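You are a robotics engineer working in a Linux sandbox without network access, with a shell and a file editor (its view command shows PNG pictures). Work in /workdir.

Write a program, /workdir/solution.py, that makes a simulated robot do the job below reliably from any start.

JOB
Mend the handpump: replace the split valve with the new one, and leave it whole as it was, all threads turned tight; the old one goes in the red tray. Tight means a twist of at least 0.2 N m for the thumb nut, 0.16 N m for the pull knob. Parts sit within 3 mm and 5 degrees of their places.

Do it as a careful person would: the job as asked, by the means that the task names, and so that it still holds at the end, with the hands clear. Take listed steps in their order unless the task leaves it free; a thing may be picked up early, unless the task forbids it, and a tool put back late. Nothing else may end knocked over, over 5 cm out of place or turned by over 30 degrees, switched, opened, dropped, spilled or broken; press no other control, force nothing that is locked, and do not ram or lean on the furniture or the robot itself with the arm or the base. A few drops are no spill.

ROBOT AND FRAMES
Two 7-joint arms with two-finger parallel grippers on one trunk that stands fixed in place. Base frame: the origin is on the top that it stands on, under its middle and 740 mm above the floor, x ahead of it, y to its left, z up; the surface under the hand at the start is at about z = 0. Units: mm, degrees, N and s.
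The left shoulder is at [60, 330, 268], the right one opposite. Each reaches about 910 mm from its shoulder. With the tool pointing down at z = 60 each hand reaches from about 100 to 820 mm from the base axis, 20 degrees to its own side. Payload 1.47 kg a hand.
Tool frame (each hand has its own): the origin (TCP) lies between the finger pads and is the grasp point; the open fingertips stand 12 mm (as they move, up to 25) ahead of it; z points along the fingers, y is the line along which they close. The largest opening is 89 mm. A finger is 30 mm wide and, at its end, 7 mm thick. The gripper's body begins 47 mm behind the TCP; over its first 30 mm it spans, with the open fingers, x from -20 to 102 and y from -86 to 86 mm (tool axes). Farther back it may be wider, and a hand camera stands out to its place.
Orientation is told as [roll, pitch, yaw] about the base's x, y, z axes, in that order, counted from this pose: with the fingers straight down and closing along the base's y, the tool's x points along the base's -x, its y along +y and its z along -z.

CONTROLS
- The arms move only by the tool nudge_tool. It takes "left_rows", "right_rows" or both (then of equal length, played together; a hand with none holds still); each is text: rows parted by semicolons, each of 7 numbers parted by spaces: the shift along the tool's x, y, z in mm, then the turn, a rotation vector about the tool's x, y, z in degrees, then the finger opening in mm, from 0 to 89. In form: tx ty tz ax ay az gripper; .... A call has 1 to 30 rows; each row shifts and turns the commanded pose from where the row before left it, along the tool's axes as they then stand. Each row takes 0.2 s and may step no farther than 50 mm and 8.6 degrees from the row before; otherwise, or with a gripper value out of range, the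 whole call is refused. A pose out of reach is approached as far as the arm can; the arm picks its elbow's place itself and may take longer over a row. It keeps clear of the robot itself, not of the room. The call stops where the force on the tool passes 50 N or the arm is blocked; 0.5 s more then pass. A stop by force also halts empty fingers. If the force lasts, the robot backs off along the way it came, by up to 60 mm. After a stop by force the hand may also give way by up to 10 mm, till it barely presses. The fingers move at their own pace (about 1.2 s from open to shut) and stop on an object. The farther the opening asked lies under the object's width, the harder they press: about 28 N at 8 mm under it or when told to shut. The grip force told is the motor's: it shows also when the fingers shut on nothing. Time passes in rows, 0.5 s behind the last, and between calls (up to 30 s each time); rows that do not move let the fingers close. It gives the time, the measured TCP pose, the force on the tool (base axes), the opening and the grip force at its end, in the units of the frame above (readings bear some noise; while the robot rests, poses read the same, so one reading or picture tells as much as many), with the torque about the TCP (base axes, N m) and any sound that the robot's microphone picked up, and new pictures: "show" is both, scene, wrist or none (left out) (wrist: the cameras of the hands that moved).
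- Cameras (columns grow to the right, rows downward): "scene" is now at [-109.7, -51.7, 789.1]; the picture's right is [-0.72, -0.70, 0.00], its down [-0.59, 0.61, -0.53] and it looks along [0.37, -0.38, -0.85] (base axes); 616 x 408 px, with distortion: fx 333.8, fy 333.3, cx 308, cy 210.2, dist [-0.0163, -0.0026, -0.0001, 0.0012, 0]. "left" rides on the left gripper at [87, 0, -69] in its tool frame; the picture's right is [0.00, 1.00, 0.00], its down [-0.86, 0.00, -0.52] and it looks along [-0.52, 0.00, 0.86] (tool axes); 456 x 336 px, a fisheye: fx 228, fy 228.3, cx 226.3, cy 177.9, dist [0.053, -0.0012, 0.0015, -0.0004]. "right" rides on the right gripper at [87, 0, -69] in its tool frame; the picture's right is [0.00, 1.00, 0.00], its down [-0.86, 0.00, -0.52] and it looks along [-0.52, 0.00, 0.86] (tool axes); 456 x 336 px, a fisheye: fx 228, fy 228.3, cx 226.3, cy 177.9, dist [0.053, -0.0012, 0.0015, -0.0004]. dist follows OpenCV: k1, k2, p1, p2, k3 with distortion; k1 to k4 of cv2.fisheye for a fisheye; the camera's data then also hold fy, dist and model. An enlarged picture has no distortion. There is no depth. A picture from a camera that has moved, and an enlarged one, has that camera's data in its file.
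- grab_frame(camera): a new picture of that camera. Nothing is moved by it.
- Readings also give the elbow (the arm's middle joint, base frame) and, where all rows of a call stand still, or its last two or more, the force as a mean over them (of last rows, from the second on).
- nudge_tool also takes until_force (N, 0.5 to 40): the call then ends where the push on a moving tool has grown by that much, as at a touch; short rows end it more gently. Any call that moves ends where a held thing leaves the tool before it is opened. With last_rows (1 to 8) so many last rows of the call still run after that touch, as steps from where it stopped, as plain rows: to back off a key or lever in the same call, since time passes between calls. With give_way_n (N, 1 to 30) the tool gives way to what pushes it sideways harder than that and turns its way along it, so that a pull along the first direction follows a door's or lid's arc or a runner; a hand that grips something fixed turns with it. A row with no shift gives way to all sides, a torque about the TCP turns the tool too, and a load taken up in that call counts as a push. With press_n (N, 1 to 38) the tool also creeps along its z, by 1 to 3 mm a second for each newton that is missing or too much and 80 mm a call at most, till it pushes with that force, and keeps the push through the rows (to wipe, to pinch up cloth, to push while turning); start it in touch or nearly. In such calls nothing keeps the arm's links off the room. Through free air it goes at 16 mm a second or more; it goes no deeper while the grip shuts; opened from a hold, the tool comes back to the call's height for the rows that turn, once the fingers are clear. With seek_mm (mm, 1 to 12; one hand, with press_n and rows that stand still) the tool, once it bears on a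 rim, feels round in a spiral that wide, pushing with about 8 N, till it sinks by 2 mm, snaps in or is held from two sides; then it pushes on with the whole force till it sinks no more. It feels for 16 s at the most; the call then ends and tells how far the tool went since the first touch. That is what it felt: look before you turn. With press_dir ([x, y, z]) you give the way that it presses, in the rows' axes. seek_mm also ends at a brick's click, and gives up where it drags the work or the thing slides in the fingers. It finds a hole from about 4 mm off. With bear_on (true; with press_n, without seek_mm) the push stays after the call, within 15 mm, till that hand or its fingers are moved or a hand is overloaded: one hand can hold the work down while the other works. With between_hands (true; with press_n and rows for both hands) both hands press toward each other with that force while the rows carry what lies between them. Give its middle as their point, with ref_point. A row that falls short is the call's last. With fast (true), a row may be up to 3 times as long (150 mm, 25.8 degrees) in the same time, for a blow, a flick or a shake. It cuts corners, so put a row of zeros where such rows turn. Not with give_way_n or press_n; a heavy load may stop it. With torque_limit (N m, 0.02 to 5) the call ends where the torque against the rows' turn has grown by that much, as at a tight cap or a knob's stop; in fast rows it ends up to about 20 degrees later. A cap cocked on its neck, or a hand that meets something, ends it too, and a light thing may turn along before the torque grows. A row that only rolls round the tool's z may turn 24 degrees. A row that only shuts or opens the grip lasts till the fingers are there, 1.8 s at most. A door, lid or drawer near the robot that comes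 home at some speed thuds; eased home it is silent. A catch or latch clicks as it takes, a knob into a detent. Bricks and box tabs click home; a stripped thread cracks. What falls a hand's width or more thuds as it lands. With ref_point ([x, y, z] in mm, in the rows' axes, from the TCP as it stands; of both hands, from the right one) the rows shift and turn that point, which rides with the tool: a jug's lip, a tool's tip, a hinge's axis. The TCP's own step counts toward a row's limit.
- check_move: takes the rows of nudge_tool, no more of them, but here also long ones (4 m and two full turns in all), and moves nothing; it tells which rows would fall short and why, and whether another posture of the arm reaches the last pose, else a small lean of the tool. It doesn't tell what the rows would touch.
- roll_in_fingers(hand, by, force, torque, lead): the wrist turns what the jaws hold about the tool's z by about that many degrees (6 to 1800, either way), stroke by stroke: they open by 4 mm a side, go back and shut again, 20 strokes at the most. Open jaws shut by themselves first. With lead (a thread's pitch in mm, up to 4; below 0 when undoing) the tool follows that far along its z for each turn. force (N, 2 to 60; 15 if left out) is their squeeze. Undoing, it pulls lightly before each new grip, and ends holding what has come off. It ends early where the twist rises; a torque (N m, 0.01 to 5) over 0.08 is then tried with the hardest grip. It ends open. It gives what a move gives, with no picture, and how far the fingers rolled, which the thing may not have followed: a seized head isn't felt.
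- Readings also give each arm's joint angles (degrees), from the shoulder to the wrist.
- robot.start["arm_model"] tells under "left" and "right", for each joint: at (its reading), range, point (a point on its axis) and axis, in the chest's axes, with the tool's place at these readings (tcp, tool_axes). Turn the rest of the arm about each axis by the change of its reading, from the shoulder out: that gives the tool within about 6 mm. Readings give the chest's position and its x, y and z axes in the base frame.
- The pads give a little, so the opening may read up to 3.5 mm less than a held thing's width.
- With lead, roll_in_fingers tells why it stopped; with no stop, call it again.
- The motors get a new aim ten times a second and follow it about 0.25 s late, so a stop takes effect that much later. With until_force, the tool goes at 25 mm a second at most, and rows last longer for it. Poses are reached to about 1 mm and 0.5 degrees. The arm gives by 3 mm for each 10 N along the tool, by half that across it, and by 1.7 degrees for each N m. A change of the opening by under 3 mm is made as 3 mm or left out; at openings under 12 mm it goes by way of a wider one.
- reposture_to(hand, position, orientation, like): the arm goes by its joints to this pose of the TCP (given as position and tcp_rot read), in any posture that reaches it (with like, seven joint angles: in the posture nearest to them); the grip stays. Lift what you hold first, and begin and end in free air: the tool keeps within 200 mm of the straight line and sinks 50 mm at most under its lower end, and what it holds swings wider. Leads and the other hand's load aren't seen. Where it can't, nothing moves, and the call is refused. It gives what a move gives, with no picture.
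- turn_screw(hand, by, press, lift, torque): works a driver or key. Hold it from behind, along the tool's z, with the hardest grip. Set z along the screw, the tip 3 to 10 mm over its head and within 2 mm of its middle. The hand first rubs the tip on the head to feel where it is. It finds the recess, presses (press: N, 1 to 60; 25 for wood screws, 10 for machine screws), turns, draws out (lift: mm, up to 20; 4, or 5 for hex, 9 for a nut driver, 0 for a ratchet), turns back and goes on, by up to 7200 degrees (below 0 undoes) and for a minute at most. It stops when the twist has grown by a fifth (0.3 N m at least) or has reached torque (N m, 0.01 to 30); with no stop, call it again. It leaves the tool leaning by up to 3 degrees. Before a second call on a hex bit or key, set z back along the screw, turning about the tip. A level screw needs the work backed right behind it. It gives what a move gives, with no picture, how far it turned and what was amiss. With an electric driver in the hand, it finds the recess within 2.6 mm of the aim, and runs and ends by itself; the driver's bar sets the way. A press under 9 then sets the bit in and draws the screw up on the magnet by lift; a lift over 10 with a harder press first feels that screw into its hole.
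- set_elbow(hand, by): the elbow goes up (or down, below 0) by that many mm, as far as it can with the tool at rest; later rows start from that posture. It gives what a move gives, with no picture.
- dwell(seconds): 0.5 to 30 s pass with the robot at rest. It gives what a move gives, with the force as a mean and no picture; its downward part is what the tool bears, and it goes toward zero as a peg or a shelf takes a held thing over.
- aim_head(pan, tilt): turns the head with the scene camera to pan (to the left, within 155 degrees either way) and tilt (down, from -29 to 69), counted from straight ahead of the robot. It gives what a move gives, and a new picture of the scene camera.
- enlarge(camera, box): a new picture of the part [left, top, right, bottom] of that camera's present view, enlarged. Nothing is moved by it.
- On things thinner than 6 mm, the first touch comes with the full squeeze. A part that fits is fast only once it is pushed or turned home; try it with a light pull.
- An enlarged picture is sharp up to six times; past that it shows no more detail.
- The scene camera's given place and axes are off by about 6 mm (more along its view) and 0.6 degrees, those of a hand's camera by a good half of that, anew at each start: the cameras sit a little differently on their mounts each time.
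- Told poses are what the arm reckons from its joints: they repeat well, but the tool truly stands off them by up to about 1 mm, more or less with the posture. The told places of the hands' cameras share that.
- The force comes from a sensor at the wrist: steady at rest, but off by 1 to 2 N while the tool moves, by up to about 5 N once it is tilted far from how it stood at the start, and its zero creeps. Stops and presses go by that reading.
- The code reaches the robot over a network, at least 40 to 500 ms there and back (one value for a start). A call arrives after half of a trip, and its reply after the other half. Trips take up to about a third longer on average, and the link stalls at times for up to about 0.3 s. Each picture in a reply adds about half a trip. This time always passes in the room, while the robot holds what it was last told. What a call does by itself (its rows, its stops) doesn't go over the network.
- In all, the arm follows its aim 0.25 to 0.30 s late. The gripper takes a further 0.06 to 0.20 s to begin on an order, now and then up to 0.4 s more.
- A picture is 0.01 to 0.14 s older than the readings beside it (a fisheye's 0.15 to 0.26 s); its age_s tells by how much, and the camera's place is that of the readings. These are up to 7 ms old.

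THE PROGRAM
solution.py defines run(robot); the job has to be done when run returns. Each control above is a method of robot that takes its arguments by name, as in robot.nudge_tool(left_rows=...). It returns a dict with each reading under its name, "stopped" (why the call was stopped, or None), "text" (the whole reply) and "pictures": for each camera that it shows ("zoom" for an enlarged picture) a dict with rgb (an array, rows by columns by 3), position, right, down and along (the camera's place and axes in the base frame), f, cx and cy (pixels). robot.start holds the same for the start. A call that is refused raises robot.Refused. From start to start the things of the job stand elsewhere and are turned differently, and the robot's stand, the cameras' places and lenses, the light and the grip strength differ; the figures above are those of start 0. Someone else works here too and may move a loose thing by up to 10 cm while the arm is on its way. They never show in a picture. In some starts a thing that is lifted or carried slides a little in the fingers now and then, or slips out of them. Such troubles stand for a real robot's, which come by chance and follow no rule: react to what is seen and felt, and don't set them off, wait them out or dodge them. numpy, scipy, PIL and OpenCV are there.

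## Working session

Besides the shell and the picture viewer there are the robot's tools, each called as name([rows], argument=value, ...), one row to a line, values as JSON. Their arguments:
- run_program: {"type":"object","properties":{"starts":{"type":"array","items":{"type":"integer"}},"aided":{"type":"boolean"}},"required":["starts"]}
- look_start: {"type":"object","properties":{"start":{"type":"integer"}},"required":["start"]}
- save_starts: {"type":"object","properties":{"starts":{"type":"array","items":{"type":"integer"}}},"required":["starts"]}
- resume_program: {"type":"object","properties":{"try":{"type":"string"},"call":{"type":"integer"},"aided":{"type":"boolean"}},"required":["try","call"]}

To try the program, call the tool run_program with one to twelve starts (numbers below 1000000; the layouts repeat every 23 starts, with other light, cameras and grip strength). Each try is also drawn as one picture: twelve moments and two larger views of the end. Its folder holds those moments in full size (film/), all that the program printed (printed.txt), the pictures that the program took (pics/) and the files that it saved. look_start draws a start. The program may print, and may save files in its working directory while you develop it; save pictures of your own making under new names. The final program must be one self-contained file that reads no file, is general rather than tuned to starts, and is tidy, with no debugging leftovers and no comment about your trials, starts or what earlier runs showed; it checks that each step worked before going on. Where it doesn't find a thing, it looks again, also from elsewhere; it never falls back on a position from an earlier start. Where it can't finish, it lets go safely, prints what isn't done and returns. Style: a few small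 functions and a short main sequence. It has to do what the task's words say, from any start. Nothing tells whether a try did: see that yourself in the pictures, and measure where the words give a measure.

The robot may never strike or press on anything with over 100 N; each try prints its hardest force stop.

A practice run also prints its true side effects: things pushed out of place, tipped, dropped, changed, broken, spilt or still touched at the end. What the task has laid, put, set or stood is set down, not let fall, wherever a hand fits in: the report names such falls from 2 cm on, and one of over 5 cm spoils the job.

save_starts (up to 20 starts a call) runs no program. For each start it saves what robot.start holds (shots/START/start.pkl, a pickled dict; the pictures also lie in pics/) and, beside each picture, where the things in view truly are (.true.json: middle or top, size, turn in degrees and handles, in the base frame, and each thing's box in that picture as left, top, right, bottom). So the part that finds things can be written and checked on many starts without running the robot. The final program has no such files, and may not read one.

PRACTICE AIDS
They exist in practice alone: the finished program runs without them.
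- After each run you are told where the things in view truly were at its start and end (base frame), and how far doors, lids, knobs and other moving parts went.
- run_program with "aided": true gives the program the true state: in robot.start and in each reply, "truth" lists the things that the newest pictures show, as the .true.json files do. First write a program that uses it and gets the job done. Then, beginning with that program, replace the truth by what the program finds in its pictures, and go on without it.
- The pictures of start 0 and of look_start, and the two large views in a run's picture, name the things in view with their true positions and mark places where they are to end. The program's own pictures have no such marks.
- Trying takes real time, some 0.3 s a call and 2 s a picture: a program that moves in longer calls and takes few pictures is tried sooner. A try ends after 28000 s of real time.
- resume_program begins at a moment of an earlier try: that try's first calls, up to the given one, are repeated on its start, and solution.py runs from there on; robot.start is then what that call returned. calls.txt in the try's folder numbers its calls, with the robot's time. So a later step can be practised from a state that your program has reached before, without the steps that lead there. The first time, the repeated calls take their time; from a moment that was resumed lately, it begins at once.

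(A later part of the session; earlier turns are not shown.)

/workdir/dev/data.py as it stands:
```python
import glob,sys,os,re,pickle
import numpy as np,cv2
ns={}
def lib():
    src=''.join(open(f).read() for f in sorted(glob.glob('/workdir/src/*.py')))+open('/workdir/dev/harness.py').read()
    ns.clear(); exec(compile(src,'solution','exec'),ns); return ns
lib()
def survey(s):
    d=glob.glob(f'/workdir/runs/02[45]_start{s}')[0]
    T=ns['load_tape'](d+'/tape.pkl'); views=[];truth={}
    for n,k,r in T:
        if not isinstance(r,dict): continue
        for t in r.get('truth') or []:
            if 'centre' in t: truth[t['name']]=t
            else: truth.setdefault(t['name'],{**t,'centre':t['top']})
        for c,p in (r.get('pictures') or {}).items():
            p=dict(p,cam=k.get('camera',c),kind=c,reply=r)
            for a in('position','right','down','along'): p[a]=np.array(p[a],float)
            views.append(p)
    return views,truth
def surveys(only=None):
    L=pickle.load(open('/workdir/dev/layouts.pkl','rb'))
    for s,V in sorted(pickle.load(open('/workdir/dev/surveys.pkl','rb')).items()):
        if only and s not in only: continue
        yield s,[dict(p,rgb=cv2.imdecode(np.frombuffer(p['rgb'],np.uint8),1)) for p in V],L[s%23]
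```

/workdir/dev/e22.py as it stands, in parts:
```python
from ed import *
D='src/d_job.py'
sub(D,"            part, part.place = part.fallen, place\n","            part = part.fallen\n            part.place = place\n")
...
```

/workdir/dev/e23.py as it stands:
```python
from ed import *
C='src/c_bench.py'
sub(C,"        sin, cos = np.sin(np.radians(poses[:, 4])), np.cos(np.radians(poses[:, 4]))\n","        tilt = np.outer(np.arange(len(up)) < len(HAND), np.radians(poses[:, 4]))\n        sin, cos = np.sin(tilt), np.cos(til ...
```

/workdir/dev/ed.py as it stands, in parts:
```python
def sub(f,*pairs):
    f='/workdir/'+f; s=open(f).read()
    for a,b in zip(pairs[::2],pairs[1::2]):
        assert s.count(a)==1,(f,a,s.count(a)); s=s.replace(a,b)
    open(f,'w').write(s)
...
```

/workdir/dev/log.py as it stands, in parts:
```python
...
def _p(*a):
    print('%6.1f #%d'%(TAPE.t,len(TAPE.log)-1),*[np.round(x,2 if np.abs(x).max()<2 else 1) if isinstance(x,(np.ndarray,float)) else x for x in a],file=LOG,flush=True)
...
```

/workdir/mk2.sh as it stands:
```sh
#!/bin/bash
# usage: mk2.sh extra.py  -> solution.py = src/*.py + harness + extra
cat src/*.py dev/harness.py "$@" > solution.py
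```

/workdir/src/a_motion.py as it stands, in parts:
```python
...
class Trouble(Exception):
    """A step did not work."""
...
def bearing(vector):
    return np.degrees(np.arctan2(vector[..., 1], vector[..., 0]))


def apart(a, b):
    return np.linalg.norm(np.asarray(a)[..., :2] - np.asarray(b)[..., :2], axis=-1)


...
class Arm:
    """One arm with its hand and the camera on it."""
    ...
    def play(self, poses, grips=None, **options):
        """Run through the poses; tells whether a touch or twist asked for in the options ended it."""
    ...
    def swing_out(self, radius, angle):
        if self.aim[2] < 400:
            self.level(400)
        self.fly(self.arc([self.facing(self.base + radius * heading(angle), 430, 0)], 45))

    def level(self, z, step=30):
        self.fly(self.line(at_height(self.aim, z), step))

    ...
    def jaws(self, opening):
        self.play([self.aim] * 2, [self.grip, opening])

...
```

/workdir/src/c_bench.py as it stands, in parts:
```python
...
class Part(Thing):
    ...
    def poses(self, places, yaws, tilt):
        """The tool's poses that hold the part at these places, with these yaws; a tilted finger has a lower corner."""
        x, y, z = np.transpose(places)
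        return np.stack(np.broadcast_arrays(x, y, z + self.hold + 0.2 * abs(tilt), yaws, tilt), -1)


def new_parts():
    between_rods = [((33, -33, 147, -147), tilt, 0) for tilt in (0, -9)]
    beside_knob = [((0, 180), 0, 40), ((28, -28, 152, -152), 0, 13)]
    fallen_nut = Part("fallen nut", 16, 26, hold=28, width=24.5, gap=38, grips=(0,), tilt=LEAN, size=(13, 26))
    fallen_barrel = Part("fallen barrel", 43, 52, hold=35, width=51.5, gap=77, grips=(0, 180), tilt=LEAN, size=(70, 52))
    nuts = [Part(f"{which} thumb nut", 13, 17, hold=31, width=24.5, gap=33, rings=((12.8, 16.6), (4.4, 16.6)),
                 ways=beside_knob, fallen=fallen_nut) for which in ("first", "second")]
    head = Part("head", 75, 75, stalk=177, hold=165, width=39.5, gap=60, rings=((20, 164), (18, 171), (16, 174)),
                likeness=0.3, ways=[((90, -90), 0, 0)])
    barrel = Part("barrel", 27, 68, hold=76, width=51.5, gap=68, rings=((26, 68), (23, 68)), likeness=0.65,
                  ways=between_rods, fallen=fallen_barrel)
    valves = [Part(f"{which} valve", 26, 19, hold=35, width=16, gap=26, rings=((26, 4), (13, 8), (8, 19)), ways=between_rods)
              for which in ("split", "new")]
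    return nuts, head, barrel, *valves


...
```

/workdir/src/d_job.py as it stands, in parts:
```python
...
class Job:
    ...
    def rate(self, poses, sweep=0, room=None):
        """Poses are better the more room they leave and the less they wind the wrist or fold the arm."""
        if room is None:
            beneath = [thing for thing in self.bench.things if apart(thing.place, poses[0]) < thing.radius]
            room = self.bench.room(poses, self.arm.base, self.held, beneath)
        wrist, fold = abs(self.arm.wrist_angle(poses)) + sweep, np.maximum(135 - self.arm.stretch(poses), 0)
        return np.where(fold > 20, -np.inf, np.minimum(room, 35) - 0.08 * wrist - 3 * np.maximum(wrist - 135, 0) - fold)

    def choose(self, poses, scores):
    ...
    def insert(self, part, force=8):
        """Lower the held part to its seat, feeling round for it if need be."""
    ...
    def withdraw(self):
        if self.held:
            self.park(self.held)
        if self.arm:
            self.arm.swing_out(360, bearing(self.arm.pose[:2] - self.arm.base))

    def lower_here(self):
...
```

run_program(starts=[17], aided=true)

```text
start 17: the program ran to its end; ended at 52 s after 259 calls; force stops 0; side effects: none; picture: runs/042_start17/film.png
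truly, at the start (base frame, mm): new valve middle [180.0, -224.0, 10.0], turned -152.0 degrees; pump barrel middle [64.0, -177.0, 62.0], turned 45.0 degrees; spout head middle [79.0, -192.0, 111.0], turned 45.0 degrees; red gasket middle [64.0, -177.0, 136.0], turned 45.0 degrees; guide plate middle [64.0, -177.0, 151.0], turned 45.0 degrees; thumb nut middle [27.0, -214.0, 155.0], turned 45.0 degrees; thumb nut middle [100.0, -140.0, 155.0], turned 45.0 degrees; pull knob middle [64.0, -177.0, 197.0], turned 45.0 degrees; red tray top [185.0, -52.0, 4.0], turned 148.0 degrees; red tray middle [185.0, -52.0, 12.0], turned 148.0 degrees
truly, at the end (base frame, mm): new valve middle [180.0, -224.0, 10.0], turned -152.0 degrees; pump barrel middle [64.0, -177.0, 62.0], turned 45.0 degrees; spout head middle [79.0, -192.0, 111.0], turned 45.0 degrees; red gasket middle [64.0, -177.0, 136.0], turned 45.0 degrees; guide plate middle [64.0, -177.0, 151.0], turned 45.0 degrees; thumb nut middle [27.0, -214.0, 155.0], turned 45.0 degrees; thumb nut middle [100.0, -140.0, 155.0], turned 45.0 degrees; pull knob middle [64.0, -177.0, 197.0], turned 45.0 degrees; red tray top [185.0, -52.0, 4.0], turned 148.0 degrees; red tray middle [185.0, -52.0, 12.0], turned 148.0 degrees; leaflet middle [-266.0, -147.0, 133.0], turned 34.0 degrees
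260:ok 265:ok 270:-b8r5, 275:-b6r5,
  near -3 230:-b8r4, 235:Pb4r4, 240:ok 245:ok 250:ok 255:ok 260:ok 265:ok 270:ok 275:ok
  near -6 230:-b18r5, 235:ok 240:ok 245:ok 250:ok 255:ok 260:ok 265:ok 270:ok 275:ok
j3 -30 [100. -70.  -6. 154.  -5.  96.  19.]
  axis 258 0/0:Pj13r19, -3/0:ok -3/4:ok -6/7:ok -6/0:ok
  axis 192 0/0:Pb10r14, -3/0:Pb6r15, -3/4:Pb12r14, -6/7:Pb12r14, -6/0:Pb12r16,
  near 0 230:-b19r3, 235:-b10r4, 240:Pb21r6 245:ok 250:ok 255:ok 260:ok 265:ok 270:-b21r6 275:-b18r5,
  near -3 230:-b21r4, 235:Pb14r5, 240:ok 245:ok 250:ok 255:ok 260:ok 265:ok 270:ok 275:ok
  near -6 230:-b21r5, 235:ok 240:ok 245:ok 250:ok 255:ok 260:ok 265:ok 270:ok 275:ok
j3 -45 [138. -79. -22. 153. -22. 105.  50.]
  axis 258 0/0:Pj13r19, -3/0:ok -3/4:ok -6/7:ok -6/0:ok
  axis 192 0/0:Pb10r14, -3/0:Pb7r15, -3/4:Pb4r14, -6/7:Pb10r15, -6/0:Pb7r15,
  near 0 230:-b10r3, 235:-b6r4, 240:-b21r6 245:ok 250:ok 255:ok 260:ok 265:ok 270:-b9r5, 275:-b10r5,
  near -3 230:-b9r4, 235:Pb17r5, 240:ok 245:ok 250:ok 255:ok 260:ok 265:ok 270:ok 275:ok
  near -6 230:-b18r5, 235:ok 240:ok 245:ok 250:ok 255:ok 260:ok 265:ok 270:ok 275:ok
j3 -60 [147. -83. -24. 152. -25. 108.  57.]
  axis 258 0/0:Pj13r19, -3/0:ok -3/4:ok -6/7:ok -6/0:ok
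  axis 192 0/0:Pb9r14, -3/0:Pb10r15, -3/4:Pb3r14, -6/7:Pb9r15, -6/0:Pb10r15,
  near 0 230:-b9r3, 235:-b5r4, 240:-b21r6 245:ok 250:ok 255:ok 260:ok 265:ok 270:-b6r5, 275:-b10r5,
  near -3 230:-b18r4, 235:Pb14r5, 240:ok 245:ok 250:ok 255:ok 260:ok 265:ok 270:ok 275:ok
  near -6 230:-b21r5, 235:ok 240:ok 245:ok 250:ok 255:ok 260:ok 265:ok 270:ok 275:ok
j3 30 [ 98. -70.  -4. 154.  -4.  96.  18.]
  axis 258 0/0:Pj13r19, -3/0:ok -3/4:ok -6/7:ok -6/0:ok
  axis 192 0/0:Pb9r14, -3/0:Pb6r15, -3/4:Pb12r14, -6/7:Pb10r14, -6/0:Pb12r16,
  near 0 230:-b18r3, 235:-b5r4, 240:-b21r6 245:ok 250:ok 255:ok 260:ok 265:ok 270:-b21r6 275:-b17r5,
  near -3 230:-b18r4, 235:Pb14r5, 240:ok 245:ok 250:ok 255:ok 260:ok 265:ok 270:ok 275:ok
  near -6 230:-b21r5, 235:ok 240:ok 245:ok 250:ok 255:ok 260:ok 265:ok 270:ok 275:ok
j3 45 [ 44. -78.  20. 153.  20. 103. -25.]
  axis 258 0/0:Pj13r19, -3/0:ok -3/4:ok -6/7:ok -6/0:ok
  axis 192 0/0:Pb12r14, -3/0:Pb12r15, -3/4:Pb6r14, -6/7:Pb9r15, -6/0:Pb12r15,
  near 0 230:-b22r4, 235:-b8r4, 240:-b19r5, 245:ok 250:ok 255:ok 260:ok 265:ok 270:-b9r5, 275:-b9r5,
  near -3 230:-b18r4, 235:Pb21r5, 240:ok 245:ok 250:ok 255:ok 260:ok 265:ok 270:ok 275:ok
  near -6 230:-b19r5, 235:ok 240:ok 245:ok 250:ok 255:ok 260:ok 265:ok 270:ok 275:ok
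sim 50 real 64 calls 260
```

```bash
cd /workdir; cat dev/c15.py; grep -h "let go head" runs/041_*/log.txt runs/039_*/log.txt | awk '{print $6,$7,$8,$9,$10}' | grep -v " 2[01][0-9]\.[0-9] " | head -40; grep -n "leant\|blocked" runs/039_start81/log.txt | head -3 | cut -c1-250; grep "let go head" runs/039_start81/log.txt
```

```text
from data import *
globals().update(ns)
import pickle,types
B=pickle.load(open('/workdir/dev/benches.pkl','rb'))
start=load_tape('/workdir/runs/027_start6/tape.pkl')[0][2]
ims=[]
for s in range(23):
    job=Job(types.SimpleNamespace(start=start)); b=job.bench=Bench.__new__(Bench); b.__dict__.update(B[s]); b.cells=plane(XS,YS,0); T=b.T
    for th,n in ((job.pump,'pull knob'),(job.tray,'red tray'),(job.new_valve,'new valve')): th.place=np.r_[T[n]['centre'][:2],0]; th.yaw=T[n]['yaw']
    job.pump.yaw=T['guide plate']['yaw']
    b.things=[job.pump,job.tray,job.new_valve]
    job.worker,job.idle=sorted(job.arms,key=lambda arm:min(apart(t.place,arm.base) for t in b.things)); job.arm=job.worker
    job.set_seats(np.r_[job.pump.place[:2],job.pump.yaw]); job.route=lambda *a:1
    for p in (*job.nuts,job.head,job.barrel,job.old_valve,job.new_valve): job.check_grips(p)
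    for p in (*job.nuts,job.head,job.barrel,job.old_valve): p.place=p.seat.copy(); b.things.append(p)
    C=b.colours; im=np.clip(np.exp(np.dstack([C[...,1]-.4,0*C[...,0],C[...,0]+.35])+C[...,2:])*90,0,255); im[~b.top]*=.3; im[b.to_tall==0]=(0,155,0); im=np.ascontiguousarray(im.astype(np.uint8))
    out=[]; job.kept_free.place=np.r_[job.berth(job.head,0)[:2],0]; b.things.append(job.kept_free)
    for p in (*job.nuts,job.head,job.barrel):
        job.held=p; job.arm.pose=job.seat_pose(p,p.seat[2])
        q=job.berth(p,0)
        out.append((round(float(b.room(q[None],job.arm.base,p,[job.kept_free])[0])),round(float(b.at(b.to_edge,q[None])[0])),round(float(apart(q,job.idle.base))),round(float(apart(q,job.arm.base)))))
        p.place=np.r_[q[:2],0]; cv2.circle(im,(int((q[1]-YS[0])/4),int((q[0]-XS[0])/4)),int(p.radius/4),(255,255,255),1)
    tips=[]
    for f in (job.barrel.fallen,job.nuts[0].fallen):
      for tilt in (51,66):
        job.held=f
        try:
            q=job.berth(f,tilt); tips.append((int(b.room(q[None],job.arm.base,f,[f.upright])[0]),int(job.arm.wrist_angle(q)),int(job.arm.stretch(q))))
            if tilt==51: cv2.line(im,*[(int((w[1]-YS[0])/4),int((w[0]-XS[0])/4)) for w in (q,job.arm.wrist_place(q))],(0,255,255) if f.radius>20 else (255,255,0),1)
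        except Trouble as e: tips.append(None)
    job.held=None
    later=[]
    for p,pl,yaws in ((job.old_valve,job.old_valve.seat,job.pump.yaw+np.array(job.old_valve.grips[:1])),(job.old_valve,job.tray.place+(0,0,4),np.arange(0,360,20)),(job.new_valve,job.new_valve.place,job.new_valve.yaw+np.array(job.new_valve.grips)),(job.new_valve,job.new_valve.seat,job.pump.yaw+np.array(job.new_valve.grips))):
        ps=p.poses(pl,yaws,0); skip=[t for t in b.things if apart(t.place,pl)<t.radius]
        r=b.room(ps,job.arm.base,None,skip); later.append(round(float(r[np.argmax(job.rate(ps))])) if len(later)<3 else round(float(r.min())))
    print(s,job.arm.side,[o[0] for o in out],job.barrel.tilt,job.old_valve.tilt,job.old_valve.grips,tips)
    ims.append(cv2.putText(np.ascontiguousarray(im[::-1,::-1]),str(s),(3,24),0,.9,(255,255,255),2))
ims.append(ims[0]*0)
cv2.imwrite('../view/a.png',np.vstack([np.hstack(ims[i:i+4]) for i in range(0,24,4)]))
[ 455.7 -367.5 165.1 -135.
[ 383.4 -200.6 166.2 -179.9
[ 444.6 -212.2 167.6 -135.
[ 382.8 -199.9 166.8 -179.7
[ 311.9 -104.2 165.9 -44.6
[299.9 220.6 166.2 180. 0.
[119.9 -30.9 209. 180. 0.
[ 444.2 -224.8 167.3 -134.9
[ 383.9 -199.7 166.3 -179.8
[ 311.6 -248.4 166.5 180.
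[ 252. -164.3 166.9 -44.8
[311.1 291.7 166.7 179.8 0.
[ 312.3 -103.6 165.6 134.7]
[ 384. -199.4 166.2 179.8]
[ 311.5 -104.3 167.2 -44.7]
[ 251.6 -163.8 167.5 -44.7]
[ 300.6 -260.5 167.1 179.8]
[ 311.7 303.4 166.7 -179.8]
[455.3 40.8 166.3 -44.7] dz
[299.1 4.2 166.3 179.8] dz
[ 251.4 -163.2 166.1 -44.7]
[ 384.5 -200.1 166.6 180.
124: 740.4 #373    > the right forearm leant on something, up to 46 N / hardest press of base, trunk or arm so far: 44 N / stopped in row 8 (right hand): the arm was blocked (forearm on something outside); the commanded pose is now the measured one
125: 742.7 #374    > the right forearm leant on something, up to 44 N / hardest press of base, trunk or arm so far: 44 N / stopped in row 5 (right hand): the arm was blocked (forearm on something outside); the commanded pose is now the measured one
126: 744.0 #375    > the right forearm leant on something, up to 49 N / hardest press of base, trunk or arm so far: 47 N / stopped in row 4 (right hand): the arm was blocked (forearm on something outside); the commanded pose is now the measured one
 533.5 #261 let go head [ 300.6 -260.5  167.1  179.8] dz 2.1 w 39.5 F [ 0.1  0.5 -7.9] phi -16
 988.4 #524 let go head [ 180.5   29.8  207.8 -178.6] dz -0.2 w 39.1 F [ 0.1  0.4 -0.7] phi -70
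```

```bash
cd /workdir; cat dev/ed.py; cd dev; sed -i 's/print(s,job.arm.side,\[o\[0\] for o in out\]/print(s,job.arm.side,[o[0] for o in out],out[2],job.nuts[1].grips,job.nuts[1].tilt/' c15.py; python3 c15.py | cut -c1-120 | head -24
```

```text
def sub(f,*pairs):
    f='/workdir/'+f; s=open(f).read()
    for a,b in zip(pairs[::2],pairs[1::2]):
        assert s.count(a)==1,(f,a,s.count(a)); s=s.replace(a,b)
    open(f,'w').write(s)
def between(f,a,b,new):
    """replace from a up to (not including) b"""
    f='/workdir/'+f; s=open(f).read(); assert s.count(a)==1,(a,s.count(a)); i=s.index(a); j=s.index(b,i+1) if b else len(s)
    open(f,'w').write(s[:i]+new+s[j:])
0 right [41, 24, 39, 36] (39, 107, 712, 442) [0] 0 0 -9 [-33, -147] [(32, 132, 674), (32, 132, 708), (37, 128, 424), (34
1 right [38, 37, 39, 44] (39, 122, 785, 507) [180] 0 0 0 [147, -147] [(24, 79, 414), (35, -118, 644), (35, -124, 640), (
2 right [37, 38, 52, 38] (52, 174, 621, 349) [0] 0 0 0 [-33, 33, -147] [(35, 63, 424), (35, 115, 616), (38, 56, 349), (3
3 right [32, 22, 46, 33] (46, 79, 517, 314) [180] 0 0 0 [-147, 147, -33] [(11, 114, 634), (8, 113, 655), (18, 52, 330), 
4 right [35, 36, 36, 48] (36, 119, 768, 497) [180] 0 0 0 [-147, -33, 147] [(34, 109, 520), (37, 109, 549), (18, 101, 312
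5 right [38, 36, 36, 38] (36, 79, 672, 516) [0] 0 0 -9 [-33, -147] [(35, 57, 363), (37, 56, 388), (40, 56, 405), (32, 55
6 right [41, 32, 46, 33] (46, 76, 530, 254) [180] 0 0 0 [-147, 147, -33] [(8, 82, 495), (15, 142, 684), (15, 124, 582), 
7 right [41, 40, 39, 53] (39, 119, 664, 537) [0] 0 0 -9 [-33, -147] [(36, 79, 202), (33, 79, 242), (19, 102, 367), (10, 
8 right [36, 40, 42, 37] (42, 124, 774, 457) [180] 0 0 0 [-147, 147, -33] [(29, 132, 674), (38, -133, 711), (40, 116, 52
9 right [38, 39, 36, 38] (36, 120, 664, 537) [0] 0 0 -9 [-33, -147] [(35, 84, 453), (37, 84, 485), (38, 82, 527), (35, 8
10 right [35, 38, 39, 39] (39, 116, 731, 399) [180] 0 0 0 [-147, -33, 147] [(36, 31, 377), (35, 59, 450), (36, 127, 620)
11 right [39, 35, 46, 15] (46, 76, 502, 338) [180] 0 0 0 [-147, 147, -33] [(8, 87, 553), (11, 144, 733), (21, 121, 648),
12 right [36, 40, 45, 39] (45, 136, 637, 250) [0] 0 0 0 [-33, 33, -147] [(34, -27, 237), (34, -31, 306), (34, 83, 465), 
13 left [32, 30, 45, 14] (45, 76, 338, 485) [0] 0 0 0 [33, -33] [(8, 99, 256), (22, -86, 279), (9, -64, 191), (11, -154,
14 right [54, 34, 36, 35] (36, 105, 829, 413) [180] 0 0 0 [-33, 147, -147] [(35, 131, 638), (37, 130, 674), (35, 131, 63
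15 right [38, 21, 70, 25] (70, 62, 498, 534) [180] 0 0 0 [-147, 147, -33] [(16, 116, 279), (15, 116, 322), (11, 53, 262)
16 right [45, 37, 41, 39] (41, 108, 807, 344) [180] 0 0 0 [-147, -33, 147] [(37, 106, 553), (37, 108, 616), (37, 106, 55
17 right [34, 42, 48, 33] (48, 85, 535, 385) [180] 0 -9 -9 [-147] [(20, 110, 533), (23, 135, 564), (39, 102, 272), (34, 
18 left [32, 40, 44, 21] (44, 60, 390, 441) [0] 0 0 0 [33, -33] [(18, 87, 244), (13, 117, 353), (30, 115, 320), (29, 115
19 right [35, 34, 46, 33] (46, 76, 530, 254) [180] 0 0 0 [-147, 147, -33] [(8, 81, 461), (15, 142, 667), (8, -108, 450),
20 left [37, 38, 47, 37] (47, 80, 600, 264) [0] 0 0 0 [33, -33] [(27, -83, 540), (28, -113, 658), (34, -130, 483), (29, 
21 right [37, 44, 36, 33] (36, 118, 621, 349) [0] 0 0 0 [-33, 33, -147] [(35, 63, 424), (39, 93, 544), (35, 63, 425), (3
22 left [34, 38, 45, 29] (45, 76, 314, 517) [0] 0 0 0 [33, -33] [(34, 126, 318), (24, -104, 313), (32, -108, 381), (11, 
```

```bash
cd /workdir; python3 - <<'E'
import sys; sys.path.insert(0,'dev')
from ed import *
sub('src/c_bench.py','for tilt in (0, -9)]','for tilt in (0, -3)]','((28, -28, 152, -152), 0, 13)','((27, -27, 153, -153), -3, 11)')
sub('src/d_job.py','''        return np.where(fold > 20, -np.inf, np.minimum(room, 35) - 0.08 * wrist - 3 * np.maximum(wrist - 135, 0) - fold)
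''','''        scores = np.minimum(room, 35) - 0.08 * wrist - 3 * np.maximum(wrist - 135, 0) - fold
        return np.where(fold > np.where(poses[:, 4] < 0, 42, 20), -np.inf, scores)
''','''            self.arm.swing_out(360, bearing(self.arm.pose[:2] - self.arm.base))
''','''            self.arm.level(max(self.arm.aim[2], 400))
''')
E
cd dev; python3 c15.py | cut -c1-100 | sed -n '1p;18p'; cat data.py; cat mock.py | head -60
```

```text
0 right [41, 24, 39, 36] (39, 107, 712, 442) [0] 0 0 -3 [-33, -147] [(32, 132, 674), (32, 132, 708),
17 right [34, 42, 48, 33] (48, 85, 535, 385) [180] 0 -3 -3 [-147] [(20, 110, 533), (23, 135, 564), (
import glob,sys,os,re,pickle
import numpy as np,cv2
ns={}
def lib():
    src=''.join(open(f).read() for f in sorted(glob.glob('/workdir/src/*.py')))+open('/workdir/dev/harness.py').read()
    ns.clear(); exec(compile(src,'solution','exec'),ns); return ns
lib()
def survey(s):
    d=glob.glob(f'/workdir/runs/02[45]_start{s}')[0]
    T=ns['load_tape'](d+'/tape.pkl'); views=[];truth={}
    for n,k,r in T:
        if not isinstance(r,dict): continue
        for t in r.get('truth') or []:
            if 'centre' in t: truth[t['name']]=t
            else: truth.setdefault(t['name'],{**t,'centre':t['top']})
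        for c,p in (r.get('pictures') or {}).items():
            p=dict(p,cam=k.get('camera',c),kind=c,reply=r)
            for a in('position','right','down','along'): p[a]=np.array(p[a],float)
            views.append(p)
    return views,truth
def surveys(only=None):
    L=pickle.load(open('/workdir/dev/layouts.pkl','rb'))
    for s,V in sorted(pickle.load(open('/workdir/dev/surveys.pkl','rb')).items()):
        if only and s not in only: continue
        yield s,[dict(p,rgb=cv2.imdecode(np.frombuffer(p['rgb'],np.uint8),1)) for p in V],L[s%23]
from data import *
globals().update(ns)
import pickle,types
B=pickle.load(open('/workdir/dev/benches.pkl','rb'))
start=load_tape('/workdir/runs/027_start6/tape.pkl')[0][2]
class R:
    Refused=KeyError
    def __init__(s): s.start=start; s.r={k:v for k,v in start.items() if k not in('pictures','truth')}; s.r.update(stopped=None,text=''); s.nz={}; s.on={}; s.n=0
    def check_move(s,**k): return {'text':'every row is in reach'}
    def set_elbow(s,**k): return dict(s.r)
    reposture_to=set_elbow
    def nudge_tool(s,right_rows=None,left_rows=None,**o):
        s.n+=1
        r=s.r; r['stopped']=None; p=np.array(r['right_position'],float); A=tool_axes(*r['right_tcp_rot']); held=job.held
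        for row in right_rows.split(';'):
            v=np.array(row.split(),float); assert np.linalg.norm(v[:3])<=50 and np.linalg.norm(v[3:6])<=24,row
            p=p+A@v[:3]; A=A@Rotation.from_rotvec(v[3:6],degrees=True).as_matrix()
            near=[n for n in job.nuts if apart(p,n.seat)<5]; floor=-99
            if held: floor=held.hold+(held.seat[2] if apart(p,held.seat)<8 else 0)
            elif near and abs(v[6]-14)<.1: floor=s.nz.get(near[0].name,147)+41.5
            r['right_width']=v[6]+10 if any(abs(v[6]-(q.width-10))<.01 for q in(*job.nuts,job.head,job.barrel,job.new_valve)) else v[6]
            if near and not held and r['right_width']==24.5: s.nz[near[0].name]=float(np.clip(s.nz.get(near[0].name,147)-v[5]/360*1.25,147,154.5))
            r['right_ft_torque']=[0,0,.35*(held is job.head or bool(near) and s.nz.get(near[0].name)==147)]
            if o.get('torque_limit') and r['right_ft_torque'][2]: r['stopped']='torque'
            if p[2]<floor:
                p[2]=floor
                if o: r['stopped']='touch'; break
        r['right_position']=p; r['right_tcp_rot']=Rotation.from_matrix(A@np.diag([-1.,1,-1])).as_euler('xyz',degrees=True)
        r['right_contact_force']=[0,0,-9*(held is job.head and p[2]>held.hold+5+43*(apart(p,held.seat)<8))]
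        return dict(r)
robot=R(); job=Job(robot)
def survey():
    s=6; b=job.bench=Bench.__new__(Bench); b.__dict__.update(B[s]); b.cells=plane(XS,YS,0); T=b.T
    for th,n in ((job.pump,'pull knob'),(job.tray,'red tray'),(job.new_valve,'new valve')): th.place=np.r_[T[n]['centre'][:2],0]; th.yaw=T[n]['yaw']
    job.pump.yaw=45; b.things=[job.pump,job.tray,job.new_valve]; job.helper,job.worker=job.arms; job.arm=job.worker
    job.set_seats(np.r_[job.pump.place[:2],job.pump.yaw])
    for p in (*job.nuts,job.head,job.barrel,job.old_valve,job.new_valve): job.check_grips(p)
    for p in (*job.nuts,job.head,job.barrel,job.old_valve): p.place=p.seat.copy(); p.yaw=45; p.untouched=True; b.things.append(p)
    job.kept_free.place=np.r_[job.berth(job.head,0)[:2],0]; b.things.append(job.kept_free)
job.survey=survey; job.locate=lambda *a:0; job.finds=lambda *a:1; Arm.close_up=lambda *a:0
ns['ear_holes']=lambda v,g,z:g+(1,2,.3); ns['Job']=lambda r:job
run(robot); print(robot.n,robot.nz)
```

```bash
cd /workdir; cat > dev/x5.py <<'E'
# practice only: let parts fall on purpose, to exercise the recovery
RNG=np.random.default_rng(); JOB=[]; DROPS={}
_ji=Job.__init__
def _init(s,robot): _ji(s,robot); JOB.append(s)
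Job.__init__=_init
_fly=Arm.fly
def _dfly(s,poses):
    job=JOB[0]; part=job.held
    if part and part is not job.head and not part.upright and len(poses)>8 and apart(job.pump.place,job.worker.base)>NODROP:
        key=(part.name,part.place[2]>5)
        if key not in DROPS:
            DROPS[key]=RNG.random()<PDROP[part.name[-3:]]
            if DROPS[key]:
                n=int(RNG.integers(1,len(poses)-3)); poses=np.array(poses)[max(n-26,0):n+2] if n<26 else np.array(poses)[:26]
                s.play(poses,[s.grip]*(len(poses)-2)+[part.width+8]*2); s.jaws(part.width+8); s.jaws(part.width-10)
                _p('DROPPED',part.name,s.pose)
                raise Trouble('let fall on purpose')
    return _fly(s,poses)
Arm.fly=_dfly
NODROP=180; PDROP={'nut':0.4,'rel':0.5,'lve':0.25}
E
./mk2.sh dev/log.py dev/x5.py; cd dev; python3 mock.py 2>&1 | tail -3
```

```text
The pump is mended.
465 {'first thumb nut': 147.0, 'second thumb nut': 147.0}
```

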